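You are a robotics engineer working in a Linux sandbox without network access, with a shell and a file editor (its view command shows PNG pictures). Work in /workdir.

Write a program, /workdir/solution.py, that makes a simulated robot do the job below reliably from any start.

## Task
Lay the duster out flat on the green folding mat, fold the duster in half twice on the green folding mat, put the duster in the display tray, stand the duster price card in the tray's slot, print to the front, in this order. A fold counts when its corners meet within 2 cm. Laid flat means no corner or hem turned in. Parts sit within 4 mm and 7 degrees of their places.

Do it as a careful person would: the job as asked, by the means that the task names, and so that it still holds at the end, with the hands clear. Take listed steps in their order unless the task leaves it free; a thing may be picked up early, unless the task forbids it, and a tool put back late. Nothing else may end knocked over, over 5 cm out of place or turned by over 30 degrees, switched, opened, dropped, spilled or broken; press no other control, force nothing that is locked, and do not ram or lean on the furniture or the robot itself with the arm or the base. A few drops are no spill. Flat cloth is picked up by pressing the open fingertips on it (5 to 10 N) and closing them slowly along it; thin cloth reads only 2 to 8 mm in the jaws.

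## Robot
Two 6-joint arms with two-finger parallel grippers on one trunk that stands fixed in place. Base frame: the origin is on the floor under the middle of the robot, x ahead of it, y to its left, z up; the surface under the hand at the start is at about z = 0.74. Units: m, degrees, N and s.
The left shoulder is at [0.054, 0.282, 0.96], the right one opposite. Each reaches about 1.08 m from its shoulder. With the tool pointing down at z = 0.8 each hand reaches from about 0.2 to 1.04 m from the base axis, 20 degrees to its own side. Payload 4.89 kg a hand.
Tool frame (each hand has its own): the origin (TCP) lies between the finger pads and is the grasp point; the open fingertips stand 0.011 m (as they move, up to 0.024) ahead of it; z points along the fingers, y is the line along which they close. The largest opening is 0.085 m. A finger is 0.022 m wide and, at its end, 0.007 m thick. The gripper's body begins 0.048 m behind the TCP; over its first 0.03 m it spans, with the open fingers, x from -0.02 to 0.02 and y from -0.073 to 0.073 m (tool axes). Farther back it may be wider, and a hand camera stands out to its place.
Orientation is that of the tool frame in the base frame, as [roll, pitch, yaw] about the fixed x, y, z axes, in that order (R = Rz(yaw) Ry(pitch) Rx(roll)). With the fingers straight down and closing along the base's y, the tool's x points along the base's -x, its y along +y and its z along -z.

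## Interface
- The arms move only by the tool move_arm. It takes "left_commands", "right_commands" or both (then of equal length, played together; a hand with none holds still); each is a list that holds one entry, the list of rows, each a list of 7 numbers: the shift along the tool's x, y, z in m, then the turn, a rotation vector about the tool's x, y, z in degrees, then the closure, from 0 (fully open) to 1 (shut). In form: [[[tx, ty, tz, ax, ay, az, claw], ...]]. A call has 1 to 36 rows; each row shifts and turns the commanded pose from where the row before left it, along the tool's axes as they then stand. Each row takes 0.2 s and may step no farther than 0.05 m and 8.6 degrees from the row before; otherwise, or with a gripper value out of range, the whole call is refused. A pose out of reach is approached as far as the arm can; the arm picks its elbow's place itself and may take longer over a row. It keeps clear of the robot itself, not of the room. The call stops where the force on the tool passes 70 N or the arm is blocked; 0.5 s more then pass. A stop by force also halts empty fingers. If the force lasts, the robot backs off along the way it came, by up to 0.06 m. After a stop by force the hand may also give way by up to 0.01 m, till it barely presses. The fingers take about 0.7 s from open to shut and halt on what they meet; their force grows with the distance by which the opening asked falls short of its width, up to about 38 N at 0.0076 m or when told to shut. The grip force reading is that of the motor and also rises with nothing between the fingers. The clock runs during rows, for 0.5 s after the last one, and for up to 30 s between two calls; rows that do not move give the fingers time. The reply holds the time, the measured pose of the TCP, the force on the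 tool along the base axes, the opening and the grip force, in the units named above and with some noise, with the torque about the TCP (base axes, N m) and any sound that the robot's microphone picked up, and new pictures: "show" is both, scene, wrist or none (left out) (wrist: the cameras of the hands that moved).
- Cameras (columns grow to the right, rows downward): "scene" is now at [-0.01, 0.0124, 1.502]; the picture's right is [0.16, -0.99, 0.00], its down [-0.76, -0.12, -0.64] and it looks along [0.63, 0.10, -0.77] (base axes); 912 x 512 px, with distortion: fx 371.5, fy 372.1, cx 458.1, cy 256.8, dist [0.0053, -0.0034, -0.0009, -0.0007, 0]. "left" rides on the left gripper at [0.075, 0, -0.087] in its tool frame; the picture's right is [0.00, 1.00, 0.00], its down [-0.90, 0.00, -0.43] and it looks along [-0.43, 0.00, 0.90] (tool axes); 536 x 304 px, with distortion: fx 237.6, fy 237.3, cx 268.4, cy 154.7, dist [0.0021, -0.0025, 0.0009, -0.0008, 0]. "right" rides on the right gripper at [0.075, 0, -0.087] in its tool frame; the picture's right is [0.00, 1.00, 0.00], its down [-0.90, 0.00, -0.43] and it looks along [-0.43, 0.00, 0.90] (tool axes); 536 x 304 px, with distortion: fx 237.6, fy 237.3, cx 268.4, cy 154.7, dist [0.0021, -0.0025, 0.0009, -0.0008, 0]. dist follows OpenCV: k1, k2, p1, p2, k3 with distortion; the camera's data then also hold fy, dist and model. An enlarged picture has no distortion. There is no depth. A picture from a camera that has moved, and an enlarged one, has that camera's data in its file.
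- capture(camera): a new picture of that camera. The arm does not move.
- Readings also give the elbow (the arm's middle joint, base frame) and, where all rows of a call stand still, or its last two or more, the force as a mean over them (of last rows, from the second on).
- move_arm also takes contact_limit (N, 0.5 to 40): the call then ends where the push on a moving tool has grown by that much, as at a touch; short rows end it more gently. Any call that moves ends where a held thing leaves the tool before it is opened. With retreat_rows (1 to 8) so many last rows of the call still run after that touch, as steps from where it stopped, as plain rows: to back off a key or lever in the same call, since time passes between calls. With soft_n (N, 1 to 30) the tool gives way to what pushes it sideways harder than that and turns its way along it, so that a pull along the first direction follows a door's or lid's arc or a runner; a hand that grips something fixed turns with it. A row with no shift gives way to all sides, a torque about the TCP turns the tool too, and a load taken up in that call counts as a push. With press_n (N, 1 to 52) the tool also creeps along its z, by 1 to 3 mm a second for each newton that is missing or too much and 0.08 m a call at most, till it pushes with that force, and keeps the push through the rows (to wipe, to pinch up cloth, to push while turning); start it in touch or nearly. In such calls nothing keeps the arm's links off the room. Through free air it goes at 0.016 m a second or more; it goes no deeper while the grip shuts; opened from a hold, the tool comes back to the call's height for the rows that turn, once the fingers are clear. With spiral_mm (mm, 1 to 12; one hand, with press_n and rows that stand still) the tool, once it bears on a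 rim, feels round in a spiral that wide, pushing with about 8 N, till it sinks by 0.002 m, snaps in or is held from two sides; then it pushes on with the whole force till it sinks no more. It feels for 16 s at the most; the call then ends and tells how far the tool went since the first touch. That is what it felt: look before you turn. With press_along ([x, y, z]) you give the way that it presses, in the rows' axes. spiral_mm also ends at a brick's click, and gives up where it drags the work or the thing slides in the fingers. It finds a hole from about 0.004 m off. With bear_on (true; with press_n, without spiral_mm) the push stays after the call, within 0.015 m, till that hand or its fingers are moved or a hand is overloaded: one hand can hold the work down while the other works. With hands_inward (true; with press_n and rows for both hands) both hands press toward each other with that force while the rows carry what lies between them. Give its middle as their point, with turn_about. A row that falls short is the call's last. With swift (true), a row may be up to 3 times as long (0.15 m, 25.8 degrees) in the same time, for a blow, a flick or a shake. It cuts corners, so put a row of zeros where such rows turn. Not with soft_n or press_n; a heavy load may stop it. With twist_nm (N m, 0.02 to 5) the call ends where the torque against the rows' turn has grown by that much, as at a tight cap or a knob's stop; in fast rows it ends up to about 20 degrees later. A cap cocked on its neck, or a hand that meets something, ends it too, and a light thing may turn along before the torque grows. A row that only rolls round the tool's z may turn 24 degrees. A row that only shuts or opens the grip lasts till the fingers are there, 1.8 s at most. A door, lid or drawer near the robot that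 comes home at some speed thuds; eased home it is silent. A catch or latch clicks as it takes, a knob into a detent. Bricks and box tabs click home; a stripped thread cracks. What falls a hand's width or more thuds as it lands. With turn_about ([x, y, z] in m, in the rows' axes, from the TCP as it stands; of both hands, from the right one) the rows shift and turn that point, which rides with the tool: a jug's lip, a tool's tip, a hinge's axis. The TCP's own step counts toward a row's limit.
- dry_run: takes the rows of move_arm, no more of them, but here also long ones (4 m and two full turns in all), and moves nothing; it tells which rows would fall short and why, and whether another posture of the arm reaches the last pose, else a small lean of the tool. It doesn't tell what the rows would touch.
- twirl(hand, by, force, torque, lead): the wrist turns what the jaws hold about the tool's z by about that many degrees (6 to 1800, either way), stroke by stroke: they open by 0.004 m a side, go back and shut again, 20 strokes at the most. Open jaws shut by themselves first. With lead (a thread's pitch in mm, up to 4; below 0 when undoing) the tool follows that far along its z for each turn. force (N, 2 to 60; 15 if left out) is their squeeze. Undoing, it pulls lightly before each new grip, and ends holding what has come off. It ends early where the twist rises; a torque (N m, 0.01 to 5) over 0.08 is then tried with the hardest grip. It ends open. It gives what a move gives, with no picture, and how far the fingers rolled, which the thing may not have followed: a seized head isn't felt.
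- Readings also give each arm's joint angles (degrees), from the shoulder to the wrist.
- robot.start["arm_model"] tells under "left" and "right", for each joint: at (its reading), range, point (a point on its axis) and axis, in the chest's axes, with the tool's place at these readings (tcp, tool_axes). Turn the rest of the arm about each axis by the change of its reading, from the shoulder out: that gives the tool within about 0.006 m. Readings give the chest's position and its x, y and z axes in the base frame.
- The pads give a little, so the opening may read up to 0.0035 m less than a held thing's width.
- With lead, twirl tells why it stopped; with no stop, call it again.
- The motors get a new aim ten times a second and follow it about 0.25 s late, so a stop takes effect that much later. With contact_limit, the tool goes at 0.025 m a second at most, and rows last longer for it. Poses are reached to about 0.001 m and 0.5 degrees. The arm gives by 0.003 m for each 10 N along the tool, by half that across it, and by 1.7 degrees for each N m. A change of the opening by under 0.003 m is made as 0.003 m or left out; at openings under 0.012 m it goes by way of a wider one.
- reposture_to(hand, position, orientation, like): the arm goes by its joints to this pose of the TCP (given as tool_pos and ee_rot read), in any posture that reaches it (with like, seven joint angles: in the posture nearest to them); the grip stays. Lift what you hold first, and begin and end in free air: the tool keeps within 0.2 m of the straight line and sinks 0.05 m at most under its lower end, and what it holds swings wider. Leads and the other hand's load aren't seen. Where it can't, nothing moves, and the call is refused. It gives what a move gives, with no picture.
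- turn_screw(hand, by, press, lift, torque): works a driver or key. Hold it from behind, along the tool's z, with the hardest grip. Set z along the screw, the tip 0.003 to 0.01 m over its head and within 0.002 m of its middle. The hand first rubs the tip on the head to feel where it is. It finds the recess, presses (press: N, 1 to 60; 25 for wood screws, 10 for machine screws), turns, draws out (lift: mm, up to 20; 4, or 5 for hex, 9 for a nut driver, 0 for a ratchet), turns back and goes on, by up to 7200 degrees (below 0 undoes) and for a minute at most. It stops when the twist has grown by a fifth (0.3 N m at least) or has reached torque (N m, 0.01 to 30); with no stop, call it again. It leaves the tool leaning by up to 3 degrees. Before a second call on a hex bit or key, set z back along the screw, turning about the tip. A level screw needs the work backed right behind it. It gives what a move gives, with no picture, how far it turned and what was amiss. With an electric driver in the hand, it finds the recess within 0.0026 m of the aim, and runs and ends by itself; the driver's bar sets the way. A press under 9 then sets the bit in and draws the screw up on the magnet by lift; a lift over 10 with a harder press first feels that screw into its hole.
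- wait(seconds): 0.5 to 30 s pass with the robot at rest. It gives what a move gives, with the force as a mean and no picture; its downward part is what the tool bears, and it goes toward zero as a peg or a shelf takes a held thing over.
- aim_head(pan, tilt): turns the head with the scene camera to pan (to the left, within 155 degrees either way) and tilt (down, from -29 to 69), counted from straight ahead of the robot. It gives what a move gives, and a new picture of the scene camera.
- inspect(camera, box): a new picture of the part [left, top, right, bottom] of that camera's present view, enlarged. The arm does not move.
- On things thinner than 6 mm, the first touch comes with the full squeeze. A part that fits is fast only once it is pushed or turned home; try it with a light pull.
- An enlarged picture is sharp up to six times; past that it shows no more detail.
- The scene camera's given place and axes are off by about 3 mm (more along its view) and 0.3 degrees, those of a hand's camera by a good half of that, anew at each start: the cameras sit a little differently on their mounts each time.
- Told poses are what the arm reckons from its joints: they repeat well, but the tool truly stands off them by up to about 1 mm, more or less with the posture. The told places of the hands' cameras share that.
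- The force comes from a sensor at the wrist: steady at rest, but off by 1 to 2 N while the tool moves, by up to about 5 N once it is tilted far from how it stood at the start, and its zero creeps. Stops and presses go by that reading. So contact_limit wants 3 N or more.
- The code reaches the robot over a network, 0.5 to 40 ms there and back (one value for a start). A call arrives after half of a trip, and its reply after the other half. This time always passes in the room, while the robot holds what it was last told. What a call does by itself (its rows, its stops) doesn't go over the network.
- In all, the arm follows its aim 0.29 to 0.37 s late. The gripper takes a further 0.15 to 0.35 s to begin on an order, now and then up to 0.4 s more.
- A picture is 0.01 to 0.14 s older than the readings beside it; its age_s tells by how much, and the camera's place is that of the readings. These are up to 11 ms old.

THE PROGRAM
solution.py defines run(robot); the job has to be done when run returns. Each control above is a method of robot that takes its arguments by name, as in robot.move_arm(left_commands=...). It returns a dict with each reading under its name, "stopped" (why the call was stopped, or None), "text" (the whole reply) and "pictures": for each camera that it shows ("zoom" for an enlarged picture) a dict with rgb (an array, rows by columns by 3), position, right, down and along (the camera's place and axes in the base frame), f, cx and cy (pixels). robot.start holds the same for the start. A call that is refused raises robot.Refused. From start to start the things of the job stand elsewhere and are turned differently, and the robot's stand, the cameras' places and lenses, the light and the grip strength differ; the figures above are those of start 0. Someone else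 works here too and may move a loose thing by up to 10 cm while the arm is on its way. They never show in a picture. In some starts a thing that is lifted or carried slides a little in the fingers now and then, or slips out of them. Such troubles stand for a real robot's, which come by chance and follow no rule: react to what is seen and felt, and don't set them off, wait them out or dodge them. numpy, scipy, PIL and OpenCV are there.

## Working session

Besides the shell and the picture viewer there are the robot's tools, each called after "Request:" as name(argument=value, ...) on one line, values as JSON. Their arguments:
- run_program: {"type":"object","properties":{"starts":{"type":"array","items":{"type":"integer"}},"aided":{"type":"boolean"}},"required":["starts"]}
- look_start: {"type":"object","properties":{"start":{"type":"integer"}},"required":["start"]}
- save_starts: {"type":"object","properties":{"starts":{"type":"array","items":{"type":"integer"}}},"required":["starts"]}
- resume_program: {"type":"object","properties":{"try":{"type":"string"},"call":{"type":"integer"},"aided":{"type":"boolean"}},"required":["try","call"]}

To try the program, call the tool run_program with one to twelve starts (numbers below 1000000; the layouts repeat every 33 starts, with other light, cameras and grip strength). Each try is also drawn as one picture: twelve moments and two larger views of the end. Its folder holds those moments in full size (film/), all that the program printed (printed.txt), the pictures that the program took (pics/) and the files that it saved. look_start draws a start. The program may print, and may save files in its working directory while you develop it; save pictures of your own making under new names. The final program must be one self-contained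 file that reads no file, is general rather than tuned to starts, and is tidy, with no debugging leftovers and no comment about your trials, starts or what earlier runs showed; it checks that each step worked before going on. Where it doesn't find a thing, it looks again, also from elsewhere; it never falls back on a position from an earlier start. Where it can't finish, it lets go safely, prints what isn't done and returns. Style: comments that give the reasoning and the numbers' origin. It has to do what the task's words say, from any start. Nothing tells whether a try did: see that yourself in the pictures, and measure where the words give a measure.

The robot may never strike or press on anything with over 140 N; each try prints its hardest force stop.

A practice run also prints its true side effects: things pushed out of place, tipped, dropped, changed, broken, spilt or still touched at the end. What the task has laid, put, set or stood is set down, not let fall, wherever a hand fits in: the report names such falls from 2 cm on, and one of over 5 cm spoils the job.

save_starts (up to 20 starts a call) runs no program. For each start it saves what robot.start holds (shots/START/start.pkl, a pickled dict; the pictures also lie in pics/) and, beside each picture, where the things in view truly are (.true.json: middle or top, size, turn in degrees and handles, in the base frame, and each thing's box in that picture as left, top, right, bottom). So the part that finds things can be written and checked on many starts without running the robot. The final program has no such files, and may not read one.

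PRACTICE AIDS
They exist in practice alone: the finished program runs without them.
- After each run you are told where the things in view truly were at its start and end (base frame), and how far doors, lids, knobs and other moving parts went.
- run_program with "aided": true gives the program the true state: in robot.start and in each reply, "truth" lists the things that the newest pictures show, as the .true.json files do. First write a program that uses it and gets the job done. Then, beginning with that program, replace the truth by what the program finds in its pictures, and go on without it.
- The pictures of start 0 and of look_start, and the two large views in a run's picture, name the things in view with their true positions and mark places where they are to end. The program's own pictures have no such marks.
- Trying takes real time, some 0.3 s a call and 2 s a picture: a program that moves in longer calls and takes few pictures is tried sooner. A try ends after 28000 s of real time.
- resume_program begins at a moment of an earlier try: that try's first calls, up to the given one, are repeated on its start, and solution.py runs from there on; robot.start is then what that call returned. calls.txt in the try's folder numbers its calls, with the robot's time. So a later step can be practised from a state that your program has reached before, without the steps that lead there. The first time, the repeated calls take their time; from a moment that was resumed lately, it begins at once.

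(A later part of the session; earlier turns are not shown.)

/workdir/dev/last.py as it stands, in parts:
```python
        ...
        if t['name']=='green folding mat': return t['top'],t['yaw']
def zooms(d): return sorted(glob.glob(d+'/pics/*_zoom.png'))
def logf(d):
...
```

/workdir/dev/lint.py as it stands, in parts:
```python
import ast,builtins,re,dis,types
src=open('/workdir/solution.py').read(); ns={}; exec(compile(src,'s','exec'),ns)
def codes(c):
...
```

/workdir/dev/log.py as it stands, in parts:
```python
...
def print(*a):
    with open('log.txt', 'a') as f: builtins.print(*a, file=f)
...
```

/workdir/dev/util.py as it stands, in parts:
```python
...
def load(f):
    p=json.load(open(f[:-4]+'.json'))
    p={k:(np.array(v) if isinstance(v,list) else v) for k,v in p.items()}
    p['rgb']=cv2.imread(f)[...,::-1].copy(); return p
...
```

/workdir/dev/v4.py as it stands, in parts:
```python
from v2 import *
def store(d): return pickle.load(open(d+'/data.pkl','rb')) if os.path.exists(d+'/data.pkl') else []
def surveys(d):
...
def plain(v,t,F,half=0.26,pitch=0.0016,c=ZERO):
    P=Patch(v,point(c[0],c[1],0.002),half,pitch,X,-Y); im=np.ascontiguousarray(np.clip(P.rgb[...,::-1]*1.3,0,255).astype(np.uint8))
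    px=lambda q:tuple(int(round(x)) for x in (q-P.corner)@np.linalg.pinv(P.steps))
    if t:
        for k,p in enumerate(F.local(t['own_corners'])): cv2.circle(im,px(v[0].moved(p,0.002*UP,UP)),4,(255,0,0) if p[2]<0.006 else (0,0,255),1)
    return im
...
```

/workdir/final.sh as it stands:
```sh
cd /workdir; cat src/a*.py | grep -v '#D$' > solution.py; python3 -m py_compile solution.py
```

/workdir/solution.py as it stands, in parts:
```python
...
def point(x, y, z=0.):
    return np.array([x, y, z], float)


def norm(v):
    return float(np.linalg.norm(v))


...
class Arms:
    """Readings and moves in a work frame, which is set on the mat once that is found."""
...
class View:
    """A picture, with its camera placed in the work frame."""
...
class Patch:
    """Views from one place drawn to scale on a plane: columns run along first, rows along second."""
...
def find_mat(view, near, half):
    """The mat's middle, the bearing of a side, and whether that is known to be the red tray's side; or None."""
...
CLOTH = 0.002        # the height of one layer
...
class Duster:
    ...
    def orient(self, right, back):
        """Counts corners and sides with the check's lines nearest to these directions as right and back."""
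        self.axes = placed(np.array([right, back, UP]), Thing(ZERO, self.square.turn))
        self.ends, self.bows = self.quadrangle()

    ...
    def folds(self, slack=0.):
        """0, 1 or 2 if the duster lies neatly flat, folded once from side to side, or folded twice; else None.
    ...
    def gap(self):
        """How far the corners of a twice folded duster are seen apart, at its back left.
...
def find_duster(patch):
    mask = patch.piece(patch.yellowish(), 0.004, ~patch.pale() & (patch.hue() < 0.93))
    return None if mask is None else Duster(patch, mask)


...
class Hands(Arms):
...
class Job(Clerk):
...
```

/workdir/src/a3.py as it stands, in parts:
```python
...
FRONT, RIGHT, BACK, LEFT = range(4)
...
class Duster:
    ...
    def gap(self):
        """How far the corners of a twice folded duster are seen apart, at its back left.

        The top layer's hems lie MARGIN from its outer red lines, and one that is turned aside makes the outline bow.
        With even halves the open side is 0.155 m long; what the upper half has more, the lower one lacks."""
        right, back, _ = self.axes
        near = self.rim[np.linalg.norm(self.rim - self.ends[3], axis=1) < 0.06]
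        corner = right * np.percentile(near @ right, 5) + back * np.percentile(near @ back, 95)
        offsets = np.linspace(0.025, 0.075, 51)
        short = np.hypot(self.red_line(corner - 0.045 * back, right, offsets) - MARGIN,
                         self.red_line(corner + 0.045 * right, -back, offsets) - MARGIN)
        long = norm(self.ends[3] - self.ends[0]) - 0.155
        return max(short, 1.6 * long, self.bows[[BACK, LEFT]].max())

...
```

```bash
cd /workdir/dev; cat > b1.py <<'EOF'
import sys,glob,json,pickle,os,itertools,numpy as np
sys.path.insert(0,'/workdir')
from final_v1 import *
from PIL import Image
class Fr:
    def __init__(s,f): s.origin,s.frame=f
    local=Arms.local
    set_frame=Hands.set_frame
def pic(p):
    j=json.load(open(p[:-4]+'.json')); j['rgb']=np.asarray(Image.open(p).convert('RGB')); return j
def rep(name,d,flank,tray,extra=''):
    if d is None: return
    d.orient(*((-X,Y) if flank and tray else (-Y,-X) if flank else (X,Y)))
    if d.folds(slack=.003*flank)!=2: return
    print(name,'T' if tray else 'M','bows',(d.bows*1000).round().astype(int),'gap',round(d.gap()*1000),'sides',(np.linalg.norm(np.roll(d.ends,-1,0)-d.ends,axis=1)*1000).round().astype(int),extra,flush=True)
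if sys.argv[1]=='new':
  for r in sorted(glob.glob('/workdir/runs/074_*')):
    s=int(r.split('start')[-1]); flank=s%33 in (8,15)
    if s==513: continue
    F=Fr((point(0,0,0.74),np.eye(3)))
    m=find_mat(View(pic(r+'/pics/000_scene.png'),F),point(.65,0),(.6,1.))
    if not m or not m[2]: print(s,'no mat'); continue
    F.set_frame(*m[:2])
    Z=sorted(glob.glob(r+'/pics/*_zoom.png')); N=[int(os.path.basename(z)[:3]) for z in Z]
    T=[k for k in range(len(Z)-2) if N[k+1]==N[k]+1 and N[k+2]==N[k]+2]
    for k in T[-4:] if s not in (510,517,509) else T:
        d=find_duster(Patch([View(pic(Z[k+1]),F),View(pic(Z[k+2]),F)],point(0,.03,CLOTH),.32))
        if d and d.middle[0]<.19: rep(f'{s}/{N[k]}',d,flank,False)
        else: rep(f'{s}/{N[k]}',find_duster(Patch([View(pic(Z[k]),F)],point(.33,-.03,.008),.2)),flank,True)
else:
  for r in sorted(glob.glob('/workdir/runs/07[012]_*')):
    s=int(r.split('start')[-1]); flank=s%33 in (8,15)
    if not os.path.exists(r+'/data.pkl'): continue
    S=pickle.load(open(r+'/data.pkl','rb'))
    for k,e in enumerate(S):
        if e['tag']!='survey0': continue
        t=S[k+1]['truth'].get('duster') or e['truth'].get('duster')
        if not t: continue
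        c=np.array(t['own_corners']); g=max(np.linalg.norm(a-b) for a in c for b in c)
        if g>.09: continue
        F=Fr(e['frame'])
        d=find_duster(Patch([View(e['pic'],F),View(S[k+1]['pic'],F)],point(0,.03,CLOTH),.32))
        if d and d.middle[0]<.19: rep(f'{r[-14:]}/{k}',d,flank,False,f'true {g*1000:.0f}')
EOF
grep -n "^FRONT\|^LEFT\|BACK, \|self.origin, self.frame\|self.origin =" ../solution.py | head; (timeout 60 python3 b1.py new > /tmp/n.txt 2>&1 &  timeout 60 python3 b1.py old > /tmp/o.txt 2>&1; wait); cat /tmp/n.txt /tmp/o.txt
```

```text
122:        self.origin, self.frame = MAT_TOP * UP, np.eye(3)
404:SLOT_BACK, SLOT_LENGTH, SLOT_DEPTH = 0.116, 0.101, 0.018
475:    patch = Patch([view], placed(point(0, SLOT_BACK, SLOT_TOP), tray), (0.066, 0.014), 0.0003, along, across(along))
495:FRONT, RIGHT, BACK, LEFT = range(4)
624:        return max(short, 1.6 * long, self.bows[[BACK, LEFT]].max())
695:        self.origin = self.origin + self.frame @ middle
1329:        self.move({'left': [self.watch(placed(point(0, SLOT_BACK, 0.07), self.tray), self.tray.turn)]})
1356:        slot = placed(point(0, SLOT_BACK, SLOT_TOP), self.tray)
1418:        slot, along = placed(point(0, SLOT_BACK, SLOT_TOP), self.tray), toward(self.tray.turn)
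509/344 M bows [5 3 2 6] gap 13 sides [154 157 157 154] 
509/355 M bows [5 4 2 6] gap 12 sides [155 156 155 154] 
509/379 T bows [5 5 5 2] gap 12 sides [159 153 155 155] 
510/639 M bows [4 4 2 5] gap 14 sides [157 157 157 152] 
510/649 M bows [3 4 3 5] gap 12 sides [158 156 156 152] 
510/672 T bows [4 2 7 6] gap 13 sides [161 167 156 148] 
511/234 M bows [7 2 2 6] gap 13 sides [155 159 155 154] 
511/244 M bows [8 2 2 5] gap 12 sides [156 159 155 153] 
511/269 T bows [5 2 2 2] gap 6 sides [157 155 155 157] 
512/185 M bows [5 2 3 4] gap 11 sides [158 155 159 157] 
512/196 M bows [5 2 2 3] gap 8 sides [159 156 159 155] 
512/221 T bows [3 3 2 2] gap 3 sides [158 157 157 157] 
514/219 M bows [5 3 5 3] gap 13 sides [159 160 162 153] 
514/230 M bows [4 2 5 3] gap 11 sides [160 159 161 153] 
514/254 T bows [6 5 2 2] gap 5 sides [159 160 157 158] 
515/183 M bows [4 3 3 3] gap 10 sides [158 157 160 157] 
515/194 M bows [5 4 2 3] gap 9 sides [160 157 159 157] 
515/219 T bows [4 3 3 2] gap 3 sides [158 157 157 157] 
516/224 M bows [15 13  2  2] gap 7 sides [153 153 155 152] 
516/235 M bows [14 13  3  2] gap 4 sides [152 153 157 151] 
516/259 T bows [ 5 18  2  7] gap 13 sides [143 165 152 163] 
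517/184 M bows [10  3  3 14] gap 19 sides [161 159 161 150] 
517/207 M bows [ 4  1  6 15] gap 15 sides [146 159 165 160] 
517/503 M bows [ 7  5  4 12] gap 16 sides [143 154 154 156] 
517/524 M bows [6 4 3 9] gap 16 sides [145 156 157 155] 
ns/071_start34/36 M bows [6 2 3 3] gap 12 sides [157 154 156 155] true 16
ns/071_start34/39 M bows [5 2 4 3] gap 11 sides [157 155 158 155] true 13
ns/071_start35/36 M bows [6 2 3 4] gap 11 sides [157 155 156 154] true 15
ns/071_start35/39 M bows [5 1 1 4] gap 9 sides [157 155 157 155] true 12
ns/071_start36/36 M bows [5 2 2 4] gap 8 sides [157 156 158 159] true 14
ns/071_start36/39 M bows [5 2 3 3] gap 5 sides [159 154 158 157] true 14
ns/071_start37/45 M bows [6 7 3 5] gap 14 sides [155 160 159 152] true 12
ns/071_start37/51 M bows [6 1 2 2] gap 10 sides [157 159 159 157] true 10
ns/071_start37/54 M bows [6 1 1 2] gap 7 sides [160 157 157 158] true 10
ns/071_start38/45 M bows [6 3 9 4] gap 15 sides [155 149 166 146] true 16
ns/071_start38/51 M bows [6 2 2 4] gap 11 sides [155 157 157 155] true 11
ns/071_start38/54 M bows [6 2 2 4] gap 9 sides [155 157 157 155] true 11
ns/071_start39/45 M bows [ 3 10  3  9] gap 11 sides [153 158 159 158] true 13
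ns/071_start39/48 M bows [ 2 10  2  8] gap 11 sides [152 157 159 159] true 13
ns/071_start42/36 M bows [6 2 2 3] gap 13 sides [159 158 159 157] true 16
ns/071_start42/39 M bows [5 3 2 3] gap 13 sides [159 158 159 159] true 15
ns/071_start44/45 M bows [10  2  7  5] gap 12 sides [155 151 150 155] true 36
ns/071_start44/48 M bows [9 3 5 4] gap 10 sides [155 152 152 156] true 37
s/072_start272/51 M bows [5 6 3 3] gap 9 sides [158 154 157 156] true 24
s/072_start272/54 M bows [5 5 3 2] gap 6 sides [160 153 156 155] true 20
s/072_start279/44 M bows [5 4 4 5] gap 5 sides [157 158 162 150] true 16
s/072_start279/47 M bows [4 5 5 6] gap 6 sides [157 157 161 150] true 16
s/072_start305/60 M bows [7 5 5 5] gap 14 sides [152 155 154 151] true 24
s/072_start305/66 M bows [9 7 3 4] gap 13 sides [154 158 162 155] true 19
s/072_start305/69 M bows [8 7 2 4] gap 12 sides [155 159 159 155] true 19
s/072_start338/60 M bows [5 4 3 1] gap 7 sides [159 160 160 154] true 19
s/072_start338/63 M bows [4 4 4 3] gap 5 sides [158 159 159 156] true 20
s/072_start345/44 M bows [ 5  2  2 10] gap 10 sides [157 160 157 152] true 15
s/072_start345/47 M bows [4 3 2 9] gap 9 sides [157 158 158 153] true 16
s/072_start371/63 M bows [6 2 5 2] gap 5 sides [157 157 144 153] true 17
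s/072_start371/66 M bows [6 3 4 3] gap 4 sides [158 157 144 152] true 17
ns/072_start46/36 M bows [6 2 3 4] gap 15 sides [158 159 160 157] true 16
ns/072_start46/42 M bows [6 2 3 3] gap 6 sides [159 155 156 157] true 11
ns/072_start46/45 M bows [7 2 2 2] gap 4 sides [160 153 157 155] true 11
ns/072_start49/36 M bows [5 2 4 2] gap 4 sides [158 154 156 155] true 10
ns/072_start49/39 M bows [5 3 3 2] gap 3 sides [160 152 157 155] true 11
ns/072_start55/36 M bows [ 9  2  3 16] gap 20 sides [158 159 157 148] true 29
ns/072_start55/42 M bows [13  2  5  3] gap 9 sides [157 155 163 143] true 16
ns/072_start55/45 M bows [13  2  4  3] gap 7 sides [158 155 162 143] true 15
ns/072_start59/45 M bows [5 8 3 5] gap 11 sides [159 157 160 152] true 19
ns/072_start59/48 M bows [5 8 4 4] gap 9 sides [160 154 160 151] true 19
```

```bash
cd /workdir/dev; python3 - <<'EOF'
p='/workdir/src/a3.py'; s=open(p).read()
a="self.bows[[BACK, LEFT]].max())"; assert s.count(a)==1
s=s.replace(a,"self.bows.max())")
a="""and one that is turned aside makes the outline bow.
        With even halves"""; assert s.count(a)==1
s=s.replace(a,"""and one that is turned aside makes the outline bow.
        So does an inner layer that has bunched up at a fold, which draws its hidden corner in.
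        With even halves""")
open(p,'w').write(s)
EOF
cd ..; sh final.sh; python3 dev/lint.py; diff final_v1.py solution.py; cp solution.py final_v2.py; sed -n '/^def run/,$p' solution.py; sed -n 1,27p solution.py
cat >> solution.py <<'EOF'


# Practice only: ends the duster's steps in time for the session's deadline.
import time
_began, _survey = time.monotonic(), Job.survey


class Capped(Exception):
    pass


def _capped(self):
    if time.monotonic() - _began > 46 * 60 or self.now['t'] > 700:
        raise Capped()
    return _survey(self)


Job.survey, _run = _capped, run


def run(robot):
    try:
        _run(robot)
    except Capped:
        print('Not done: cut off by the practice time cap')
EOF
python3 -c "
import pickle,solution
print(pickle.load(open('shots/26/start.pkl','rb'))['t'])"; grep -n "self.now = " solution.py
```

```text
unused const BACK
615a616
>         So does an inner layer that has bunched up at a fold, which draws its hidden corner in.
624c625
<         return max(short, 1.6 * long, self.bows[[BACK, LEFT]].max())
---
>         return max(short, 1.6 * long, self.bows.max())
def run(robot):
    job = Job(robot)
    try:
        job.find_work()
        job.duster_steps()
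        job.card_steps()
        job.look_out()
        print('The duster lies folded in the tray, and its price card stands in the slot.')
    except (Setback, robot.Refused) as reason:
        print('Not done:', reason)
        with contextlib.suppress(Setback, robot.Refused):
            job.give_up()
"""Lays a duster flat, folds it twice, puts it in the display tray and stands its price card in the tray's slot.

All places are in a work frame on the mat's top: x toward the tray, y away from the table's front, z up.
Before each move the hands' cameras look from above, and the state that they show decides the next move.
So every step is checked by the look that follows it, and one that did not work is done over.
Sizes are those of the things themselves and of the gripper; units are metres, degrees and newtons.
"""
import contextlib
import itertools
import re
from collections import namedtuple

import cv2
import numpy as np
from scipy import ndimage, optimize
from scipy.spatial.transform import Rotation

HANDS = ('left', 'right')
SIDE = {'left': -1, 'right': 1}
OTHER = {'left': 'right', 'right': 'left'}
X, Y, UP = np.eye(3)
ZERO = np.zeros(3)
JAW = 0.085          # largest opening
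MAT_TOP = 0.742      # the given table height and the 2 mm mat
MAT = np.array([0.40, 0.39])


0.0
121:        self.now = robot.start
213:        self.now = self.robot.move_arm(**commands, **options)
```

Request:
run_program(starts=[521,522,523,524,525,526,527,528,529,530])

```text
start 521: the program ran to its end; ended at 322 s after 211 calls; force stops 0; side effects: none; picture: runs/075_start521/film.png
truly, at the start (base frame, m): duster middle [0.755, 0.239, 0.761], its own corners [[0.753, 0.333, 0.743], [0.669, 0.209, 0.743], [0.69, 0.142, 0.743], [0.894, 0.255, 0.743]], 37% lying open; green folding mat top [0.741, 0.313, 0.742], turned -135.0 degrees; tray top [0.462, 0.111, 0.744], turned -135.0 degrees; duster price card middle [0.616, -0.026, 0.782], turned -139.0 degrees; card stand middle [0.616, -0.026, 0.752], turned -139.0 degrees; display tray middle [0.466, 0.107, 0.765], turned -135.0 degrees; travel bottle middle [0.858, 0.599, 0.793], turned -163.0 degrees
truly, at the end (base frame, m): duster middle [0.458, 0.121, 0.748], its own corners [[0.565, 0.122, 0.747], [0.565, 0.119, 0.75], [0.564, 0.119, 0.752], [0.56, 0.122, 0.745]], 28% lying open; green folding mat top [0.741, 0.313, 0.742], turned -135.0 degrees; tray top [0.462, 0.111, 0.744], turned -135.0 degrees; duster price card middle [0.544, 0.029, 0.808], turned -135.0 degrees; display tray middle [0.466, 0.107, 0.765], turned -135.0 degrees
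The duster lies folded in the tray, and its price card stands in the slot.

start 522: the program ran to its end; ended at 334 s after 215 calls; force stops 0; side effects: none; picture: runs/075_start522/film.png
truly, at the start (base frame, m): duster middle [0.75, 0.107, 0.76], its own corners [[0.756, 0.193, 0.743], [0.657, 0.126, 0.743], [0.668, 0.005, 0.743], [0.885, 0.084, 0.743]], 40% lying open; green folding mat top [0.741, 0.171, 0.742], turned -135.0 degrees; tray top [0.462, -0.03, 0.744], turned -135.0 degrees; duster price card middle [0.633, -0.136, 0.782], turned -101.0 degrees; card stand middle [0.634, -0.136, 0.752], turned -101.0 degrees; display tray middle [0.466, -0.035, 0.765], turned -135.0 degrees; travel bottle middle [0.858, 0.457, 0.793], turned -163.0 degrees
truly, at the end (base frame, m): duster middle [0.455, -0.021, 0.748], its own corners [[0.561, -0.02, 0.747], [0.563, -0.023, 0.749], [0.56, -0.022, 0.751], [0.553, -0.024, 0.745]], 27% lying open; green folding mat top [0.741, 0.171, 0.742], turned -135.0 degrees; tray top [0.462, -0.03, 0.744], turned -135.0 degrees; duster price card middle [0.544, -0.112, 0.808], turned -135.0 degrees; display tray middle [0.466, -0.035, 0.765], turned -135.0 degrees
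The duster lies folded in the tray, and its price card stands in the slot.

start 523: the program ran to its end; ended at 333 s after 217 calls; force stops 0; side effects: none; picture: runs/075_start523/film.png
truly, at the start (base frame, m): duster middle [0.821, 0.212, 0.758], its own corners [[0.812, 0.308, 0.743], [0.74, 0.215, 0.743], [0.788, 0.048, 0.743], [0.943, 0.267, 0.743]], 41% lying open; green folding mat top [0.776, 0.206, 0.742], turned -135.0 degrees; tray top [0.497, 0.005, 0.744], turned -135.0 degrees; duster price card middle [0.711, -0.173, 0.782], turned -126.0 degrees; card stand middle [0.712, -0.173, 0.752], turned -126.0 degrees; display tray middle [0.502, 0.001, 0.765], turned -135.0 degrees; travel bottle middle [0.893, 0.493, 0.793], turned -163.0 degrees; price ticket middle [0.981, 0.447, 0.808], turned -135.0 degrees; travel bottle middle [0.936, 0.556, 0.793], turned -150.0 degrees
truly, at the end (base frame, m): duster middle [0.489, 0.011, 0.748], its own corners [[0.593, 0.007, 0.748], [0.595, 0.005, 0.75], [0.595, 0.008, 0.755], [0.589, 0.012, 0.745]], 27% lying open; green folding mat top [0.776, 0.206, 0.742], turned -135.0 degrees; tray top [0.497, 0.005, 0.744], turned -135.0 degrees; duster price card middle [0.579, -0.077, 0.808], turned -135.0 degrees; display tray middle [0.502, 0.001, 0.765], turned -135.0 degrees
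The duster lies folded in the tray, and its price card stands in the slot.

start 524: the program ran to its end; ended at 307 s after 215 calls; force stops 0; side effects: none; picture: runs/075_start524/film.png
truly, at the start (base frame, m): duster middle [0.777, 0.102, 0.761], its own corners [[0.753, 0.193, 0.743], [0.712, 0.078, 0.754], [0.738, -0.035, 0.743], [0.876, 0.162, 0.743]], 34% lying open; green folding mat top [0.741, 0.171, 0.742], turned -135.0 degrees; tray top [0.462, -0.03, 0.744], turned -135.0 degrees; duster price card middle [0.746, -0.186, 0.782], turned -117.0 degrees; travel bottle middle [0.858, 0.457, 0.793], turned -163.0 degrees; price ticket middle [0.946, 0.412, 0.808], turned -135.0 degrees; card stand middle [0.747, -0.187, 0.752], turned -117.0 degrees; travel bottle middle [0.9, 0.521, 0.793], turned -150.0 degrees; display tray middle [0.466, -0.035, 0.765], turned -135.0 degrees; price ticket middle [1.007, 0.473, 0.808], turned -135.0 degrees
truly, at the end (base frame, m): duster middle [0.452, -0.023, 0.748], its own corners [[0.559, -0.019, 0.747], [0.562, -0.026, 0.749], [0.558, -0.026, 0.755], [0.551, -0.022, 0.745]], 27% lying open; green folding mat top [0.741, 0.171, 0.742], turned -135.0 degrees; tray top [0.462, -0.03, 0.744], turned -135.0 degrees; duster price card middle [0.544, -0.113, 0.808], turned -135.0 degrees; display tray middle [0.466, -0.035, 0.765], turned -135.0 degrees
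The duster lies folded in the tray, and its price card stands in the slot.

start 525: the program ran to its end; ended at 387 s after 258 calls; force stops 0; side effects: none; picture: runs/075_start525/film.png
truly, at the start (base frame, m): duster middle [0.783, 0.081, 0.76], its own corners [[0.767, 0.168, 0.743], [0.692, 0.089, 0.743], [0.765, -0.044, 0.743], [0.815, 0.116, 0.774]], 36% lying open; green folding mat top [0.776, 0.136, 0.742], turned -135.0 degrees; tray top [0.497, -0.066, 0.744], turned -135.0 degrees; duster price card middle [0.641, -0.152, 0.782], turned -136.0 degrees; card stand middle [0.642, -0.153, 0.752], turned -136.0 degrees; travel bottle middle [0.893, 0.422, 0.793], turned -163.0 degrees; display tray middle [0.502, -0.07, 0.765], turned -135.0 degrees; travel bottle middle [0.936, 0.486, 0.793], turned -150.0 degrees; price ticket middle [0.981, 0.377, 0.808], turned -135.0 degrees; price ticket middle [1.042, 0.437, 0.808], turned -135.0 degrees
truly, at the end (base frame, m): duster middle [0.493, -0.054, 0.748], its own corners [[0.591, -0.053, 0.745], [0.594, -0.055, 0.747], [0.602, -0.055, 0.75], [0.595, -0.053, 0.76]], 28% lying open; green folding mat top [0.776, 0.136, 0.742], turned -135.0 degrees; tray top [0.497, -0.066, 0.744], turned -135.0 degrees; duster price card middle [0.579, -0.148, 0.808], turned -135.0 degrees; display tray middle [0.501, -0.07, 0.765], turned -135.0 degrees
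The duster lies folded in the tray, and its price card stands in the slot.

start 526: the program ran to its end; ended at 703 s after 410 calls; force stops 0; side effects: none; picture: runs/075_start526/film.png
truly, at the start (base frame, m): duster middle [0.86, 0.166, 0.761], its own corners [[0.848, 0.268, 0.745], [0.767, 0.133, 0.743], [0.778, 0.098, 0.762], [0.985, 0.194, 0.743]], 32% lying open; green folding mat top [0.776, 0.206, 0.742], turned -135.0 degrees; tray top [0.497, 0.005, 0.744], turned -135.0 degrees; duster price card middle [0.764, -0.145, 0.782], turned -104.0 degrees; display tray middle [0.502, 0.001, 0.765], turned -135.0 degrees
truly, at the end (base frame, m): duster middle [0.687, 0.15, 0.744], its own corners [[0.85, 0.091, 0.754], [0.846, 0.092, 0.743], [0.629, 0.312, 0.743], [0.626, 0.311, 0.759]], 53% lying open; green folding mat top [0.776, 0.206, 0.742], turned -135.0 degrees; tray top [0.497, 0.005, 0.744], turned -135.0 degrees; duster price card middle [0.764, -0.145, 0.782], turned -104.0 degrees; card stand middle [0.765, -0.145, 0.752], turned -104.0 degrees; display tray middle [0.502, 0.001, 0.765], turned -135.0 degrees
Setback: the duster slipped from the fingers
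Not done: cut off by the practice time cap

start 527: the program ran to its end; ended at 334 s after 216 calls; force stops 0; side effects: none; picture: runs/075_start527/film.png
truly, at the start (base frame, m): duster middle [0.787, 0.13, 0.758], its own corners [[0.769, 0.211, 0.743], [0.7, 0.126, 0.743], [0.737, -0.011, 0.77], [0.886, 0.164, 0.743]], 37% lying open; green folding mat top [0.741, 0.171, 0.742], turned -135.0 degrees; tray top [0.462, -0.03, 0.744], turned -135.0 degrees; duster price card middle [0.65, -0.166, 0.782], turned -146.0 degrees; card stand middle [0.651, -0.167, 0.752], turned -146.0 degrees; display tray middle [0.466, -0.035, 0.765], turned -135.0 degrees; travel bottle middle [0.858, 0.457, 0.793], turned -163.0 degrees
truly, at the end (base frame, m): duster middle [0.451, -0.024, 0.748], its own corners [[0.558, -0.023, 0.747], [0.559, -0.025, 0.749], [0.555, -0.024, 0.755], [0.55, -0.022, 0.745]], 27% lying open; green folding mat top [0.741, 0.171, 0.742], turned -135.0 degrees; tray top [0.462, -0.031, 0.744], turned -135.0 degrees; duster price card middle [0.544, -0.113, 0.808], turned -135.0 degrees; display tray middle [0.466, -0.035, 0.765], turned -135.0 degrees
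The duster lies folded in the tray, and its price card stands in the slot.

start 528: the program ran to its end; ended at 344 s after 226 calls; force stops 0; side effects: none; picture: runs/075_start528/film.png
truly, at the start (base frame, m): duster middle [0.859, 0.192, 0.759], its own corners [[0.842, 0.275, 0.743], [0.771, 0.186, 0.743], [0.803, 0.039, 0.743], [0.993, 0.248, 0.743]], 41% lying open; green folding mat top [0.776, 0.206, 0.742], turned -135.0 degrees; tray top [0.497, 0.005, 0.744], turned -135.0 degrees; duster price card middle [0.64, -0.088, 0.782], turned -139.0 degrees; card stand middle [0.641, -0.089, 0.752], turned -139.0 degrees; travel bottle middle [0.893, 0.493, 0.793], turned -163.0 degrees; display tray middle [0.502, 0.001, 0.765], turned -135.0 degrees; price ticket middle [0.981, 0.447, 0.808], turned -135.0 degrees; travel bottle middle [0.936, 0.556, 0.793], turned -150.0 degrees
truly, at the end (base frame, m): duster middle [0.492, 0.014, 0.748], its own corners [[0.597, 0.012, 0.747], [0.599, 0.011, 0.751], [0.599, 0.014, 0.752], [0.591, 0.012, 0.745]], 27% lying open; green folding mat top [0.776, 0.206, 0.742], turned -135.0 degrees; tray top [0.497, 0.005, 0.744], turned -135.0 degrees; duster price card middle [0.58, -0.077, 0.808], turned -135.0 degrees; display tray middle [0.502, 0.0, 0.765], turned -135.0 degrees; card stand middle [0.641, -0.09, 0.752], turned -140.0 degrees
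The duster lies folded in the tray, and its price card stands in the slot.

start 529: the program ran to its end; ended at 351 s after 231 calls; force stops 0; side effects: none; picture: runs/075_start529/film.png
truly, at the start (base frame, m): duster middle [0.764, 0.121, 0.76], its own corners [[0.751, 0.203, 0.743], [0.676, 0.111, 0.743], [0.725, -0.034, 0.743], [0.89, 0.171, 0.743]], 40% lying open; tray top [0.462, -0.03, 0.744], turned -135.0 degrees; duster price card middle [0.617, -0.2, 0.782], turned -162.0 degrees; card stand middle [0.618, -0.201, 0.752], turned -162.0 degrees; display tray middle [0.466, -0.035, 0.765], turned -135.0 degrees; travel bottle middle [0.858, 0.457, 0.793], turned -163.0 degrees; travel bottle middle [0.9, 0.521, 0.793], turned -150.0 degrees; price ticket middle [0.946, 0.412, 0.808], turned -135.0 degrees; price ticket middle [1.007, 0.473, 0.808], turned -135.0 degrees; travel bottle middle [0.964, 0.564, 0.793], turned -95.0 degrees
truly, at the end (base frame, m): duster middle [0.452, -0.021, 0.748], its own corners [[0.557, -0.022, 0.749], [0.559, -0.024, 0.751], [0.558, -0.022, 0.755], [0.55, -0.016, 0.746]], 27% lying open; green folding mat top [0.741, 0.171, 0.742], turned -135.0 degrees; tray top [0.462, -0.03, 0.744], turned -135.0 degrees; duster price card middle [0.544, -0.113, 0.808], turned -135.0 degrees; display tray middle [0.466, -0.035, 0.765], turned -135.0 degrees
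The duster lies folded in the tray, and its price card stands in the slot.

start 530: the program ran to its end; ended at 331 s after 216 calls; force stops 0; side effects: none; picture: runs/075_start530/film.png
truly, at the start (base frame, m): duster middle [0.822, 0.109, 0.759], its own corners [[0.817, 0.201, 0.743], [0.739, 0.115, 0.743], [0.775, -0.041, 0.743], [0.933, 0.146, 0.743]], 40% lying open; green folding mat top [0.741, 0.171, 0.742], turned -135.0 degrees; tray top [0.462, -0.03, 0.744], turned -135.0 degrees; duster price card middle [0.655, -0.168, 0.782], turned -154.0 degrees; card stand middle [0.656, -0.169, 0.752], turned -154.0 degrees; display tray middle [0.466, -0.035, 0.765], turned -135.0 degrees; travel bottle middle [0.858, 0.457, 0.793], turned -163.0 degrees; price ticket middle [0.946, 0.412, 0.808], turned -135.0 degrees
truly, at the end (base frame, m): duster middle [0.457, -0.022, 0.748], its own corners [[0.563, -0.018, 0.747], [0.562, -0.024, 0.749], [0.565, -0.021, 0.752], [0.555, -0.024, 0.745]], 26% lying open; green folding mat top [0.741, 0.171, 0.742], turned -135.0 degrees; tray top [0.462, -0.03, 0.744], turned -135.0 degrees; duster price card middle [0.543, -0.112, 0.808], turned -135.0 degrees; display tray middle [0.466, -0.035, 0.765], turned -135.0 degrees
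The duster lies folded in the tray, and its price card stands in the slot.
```

```bash
cd /workdir; cp solution.py capped_v2.py; cp final_v2.py solution.py; python3 - <<'EOF'
import numpy as np
C={521:[[0.565,0.122,0.747],[0.565,0.119,0.75],[0.564,0.119,0.752],[0.56,0.122,0.745]],
522:[[0.561,-0.02,0.747],[0.563,-0.023,0.749],[0.56,-0.022,0.751],[0.553,-0.024,0.745]],
523:[[0.593,0.007,0.748],[0.595,0.005,0.75],[0.595,0.008,0.755],[0.589,0.012,0.745]],
524:[[0.559,-0.019,0.747],[0.562,-0.026,0.749],[0.558,-0.026,0.755],[0.551,-0.022,0.745]],
525:[[0.591,-0.053,0.745],[0.594,-0.055,0.747],[0.602,-0.055,0.75],[0.595,-0.053,0.76]],
527:[[0.558,-0.023,0.747],[0.559,-0.025,0.749],[0.555,-0.024,0.755],[0.55,-0.022,0.745]],
528:[[0.597,0.012,0.747],[0.599,0.011,0.751],[0.599,0.014,0.752],[0.591,0.012,0.745]],
529:[[0.557,-0.022,0.749],[0.559,-0.024,0.751],[0.558,-0.022,0.755],[0.55,-0.016,0.746]],
530:[[0.563,-0.018,0.747],[0.562,-0.024,0.749],[0.565,-0.021,0.752],[0.555,-0.024,0.745]]}
for s,c in C.items():
    c=np.array(c); print(s, round(1000*np.linalg.norm(c[:,None]-c,axis=2).max(),1))
from PIL import Image
import glob
print(sorted(glob.glob('runs/075_start521/film/*')))
# per try: the last wide look at the flat duster, the packet in the tray, and the card
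import os,sys,json
sys.path.insert(0,'.')
from final_v2 import *
class Fr:
    def __init__(s,f): s.origin,s.frame=f
    local=Arms.local
    set_frame=Hands.set_frame
def pic(p):
    j=json.load(open(p[:-4]+'.json')); j['rgb']=np.asarray(Image.open(p).convert('RGB')); return j
def top(views,c,half,n=230):
    return Image.fromarray(Patch(views,c,half,2*half/n,X,-Y).rgb.clip(0,255).astype(np.uint8)).resize((n,n))
sheet=Image.new('RGB',(230*8,230*5)); strip=[]
for i,s in enumerate(range(521,531)):
    r=f'runs/075_start{s}'
    F=Fr((point(0,0,0.742),np.eye(3)))
    m=find_mat(View(pic(r+'/pics/000_scene.png'),F),point(.65,0),(.6,1.))
    if not m or not m[2]:
        F=Fr((point(0.741,0.171,0.742) if s in (522,524,527,529,530) else point(0.776,0.206,0.742),Rotation.from_euler('z',-135,degrees=True).as_matrix()))
    else: F.set_frame(*m[:2])
    Z=sorted(glob.glob(r+'/pics/*_zoom.png')); N=[int(os.path.basename(z)[:3]) for z in Z]
    T=[k for k in range(len(Z)-2) if N[k+1]==N[k]+1 and N[k+2]==N[k]+2]
    flat=once=None; seq=[]
    for k in T:
        v=[View(pic(Z[k+1]),F),View(pic(Z[k+2]),F)]
        d=find_duster(Patch(v,point(0,.03,CLOTH),.32)); f=d.folds() if d and d.middle[0]<.19 else 'T'
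        seq.append(f)
        if f==0: flat=v; once=None
        if f==1 and once is None: once=v
        if s==526: strip.append(top(v,point(0,0,CLOTH),.24))
    print(s,seq)
    x,y=(i%2)*920,(i//2)*230
    if flat: sheet.paste(top(flat,point(0,0,CLOTH),.22),(x,y))
    if once: sheet.paste(top(once,point(0,0,CLOTH),.22),(x+230,y))
    sheet.paste(top([View(pic(Z[T[-1]]),F)],point(.34,-.05,.008),.14),(x+460,y))
    im=Image.open(Z[-1]).convert('RGB'); im.thumbnail((230,230)); sheet.paste(im,(x+690,y))
sheet.save('view/s075.png')
S=Image.new('RGB',(230*7,230*((len(strip)+6)//7)))
for k,im in enumerate(strip): S.paste(im,(k%7*230,k//7*230))
S.save('view/s526.png')
EOF
```

```text
521 8.6
522 10.8
523 12.3
524 12.8
525 15.5
527 11.4
528 10.8
529 13.5
530 12.6
['runs/075_start521/film/00_0s.png', 'runs/075_start521/film/01_25s.png', 'runs/075_start521/film/02_42s.png', 'runs/075_start521/film/03_65s.png', 'runs/075_start521/film/04_86s.png', 'runs/075_start521/film/05_105s.png', 'runs/075_start521/film/06_133s.png', 'runs/075_start521/film/07_170s.png', 'runs/075_start521/film/08_201s.png', 'runs/075_start521/film/09_244s.png', 'runs/075_start521/film/10_288s.png', 'runs/075_start521/film/11_322s.png']
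521 [None, None, None, 0, 0, 1, 1, 2, 2, 'T']
522 [None, None, None, 0, 0, 1, 1, 2, 2, 'T']
523 [None, None, 0, 0, 1, 1, 2, 2, 'T']
524 [None, None, None, 0, 0, 1, 2, 2, 'T']
525 [None, None, None, None, None, 0, 0, 1, 1, 2, 2, 'T']
526 [None, None, None, None, None, None, None, None, None, None, None, None, None, None, None, None, None, 0, 0]
527 [None, None, None, 0, 0, 1, 1, 2, 2, 'T']
528 [None, None, None, 0, 0, 1, 1, 2, 2, 'T']
529 [None, None, None, 0, 0, 1, 2, 2, 2, 'T']
530 [None, None, None, 0, 0, 1, 2, 2, 'T']
```

View /workdir/view/s075.png

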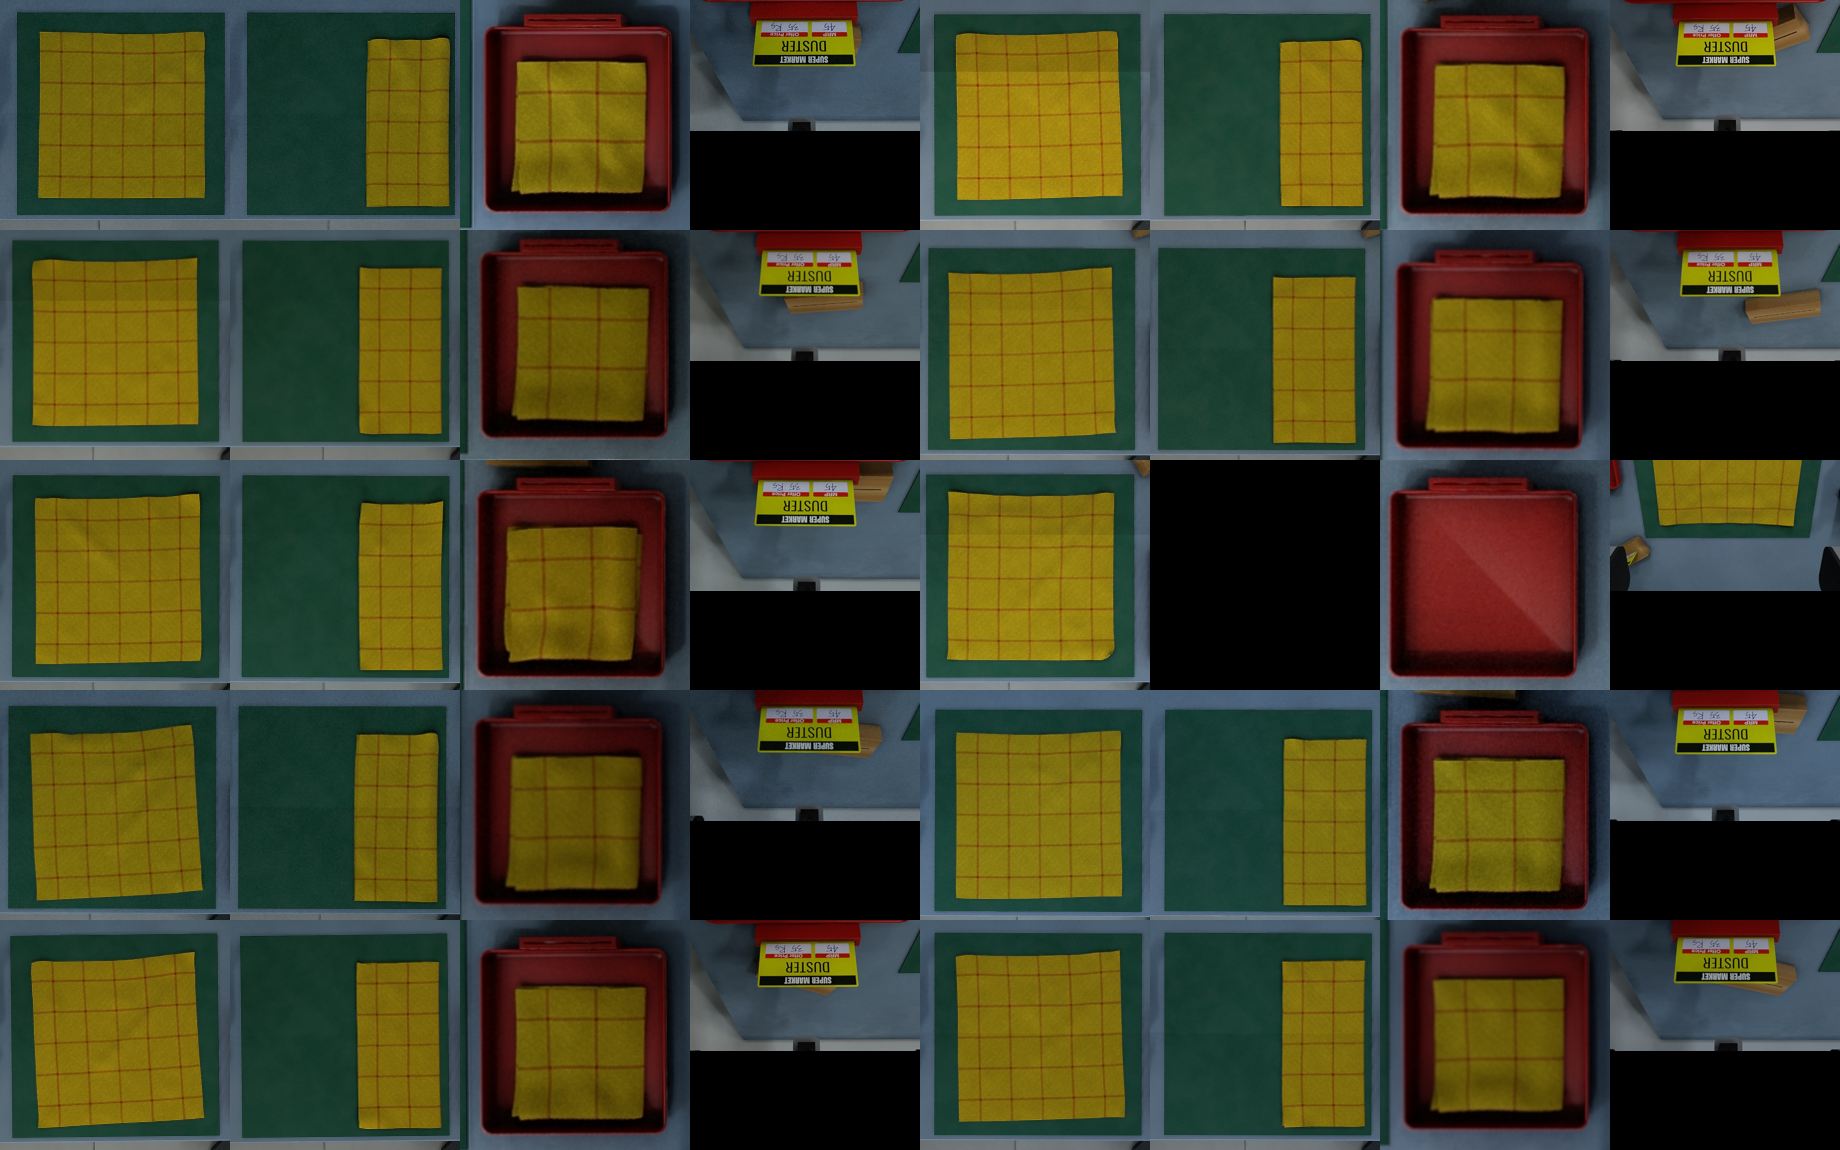

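View /workdir/view/s526.png

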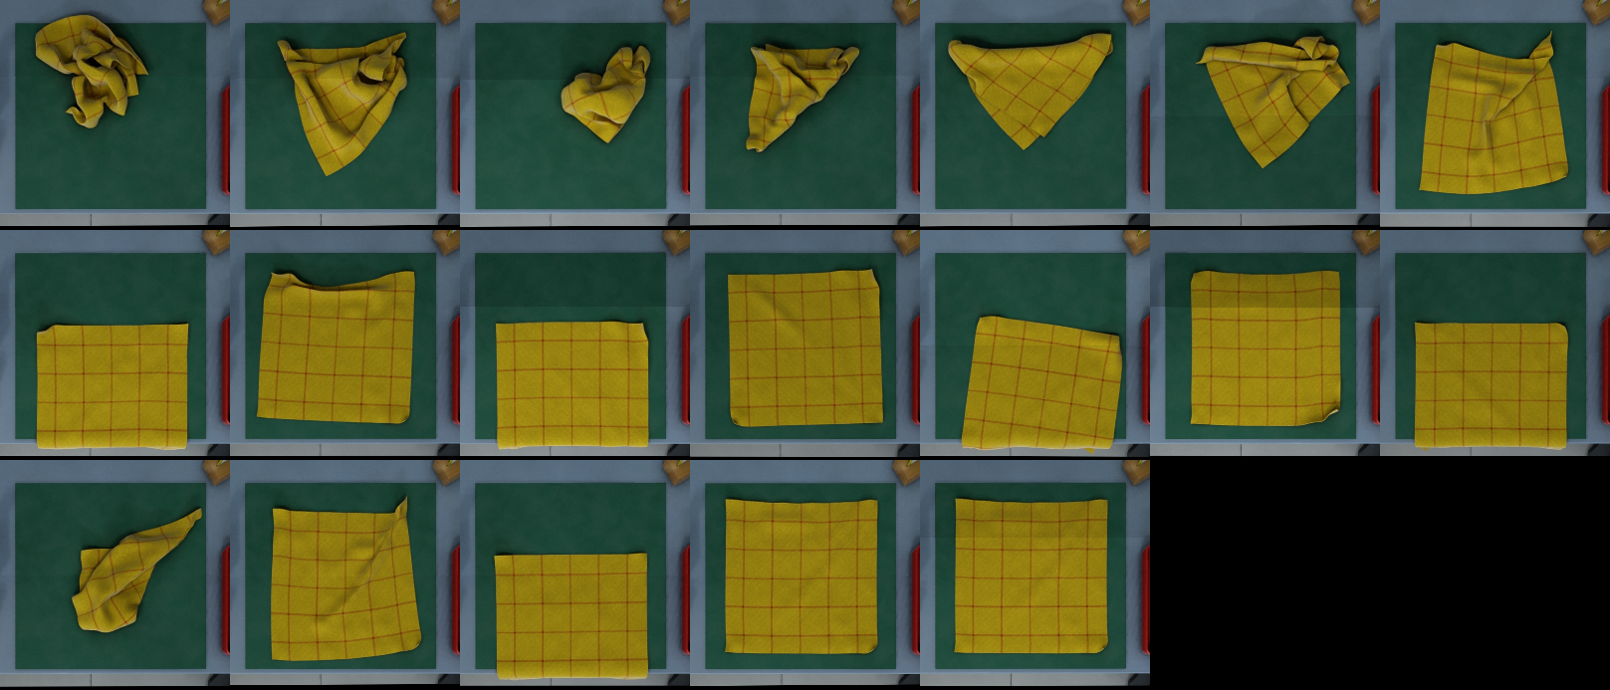

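```bash
cd /workdir; cmp solution.py final_v2.py && echo "final in place"; diff solution.py runs/075_start521/solution.py | grep -c '^<'; grep -nE "Practice|Capped|import time|open\(|pickle|truth|#D" solution.py; python3 -c "import solution; print(solution.run)"; python3 dev/lint.py
```

```text
final in place
0
<function run at 0x7f47849653a0>
unused const BACK
```

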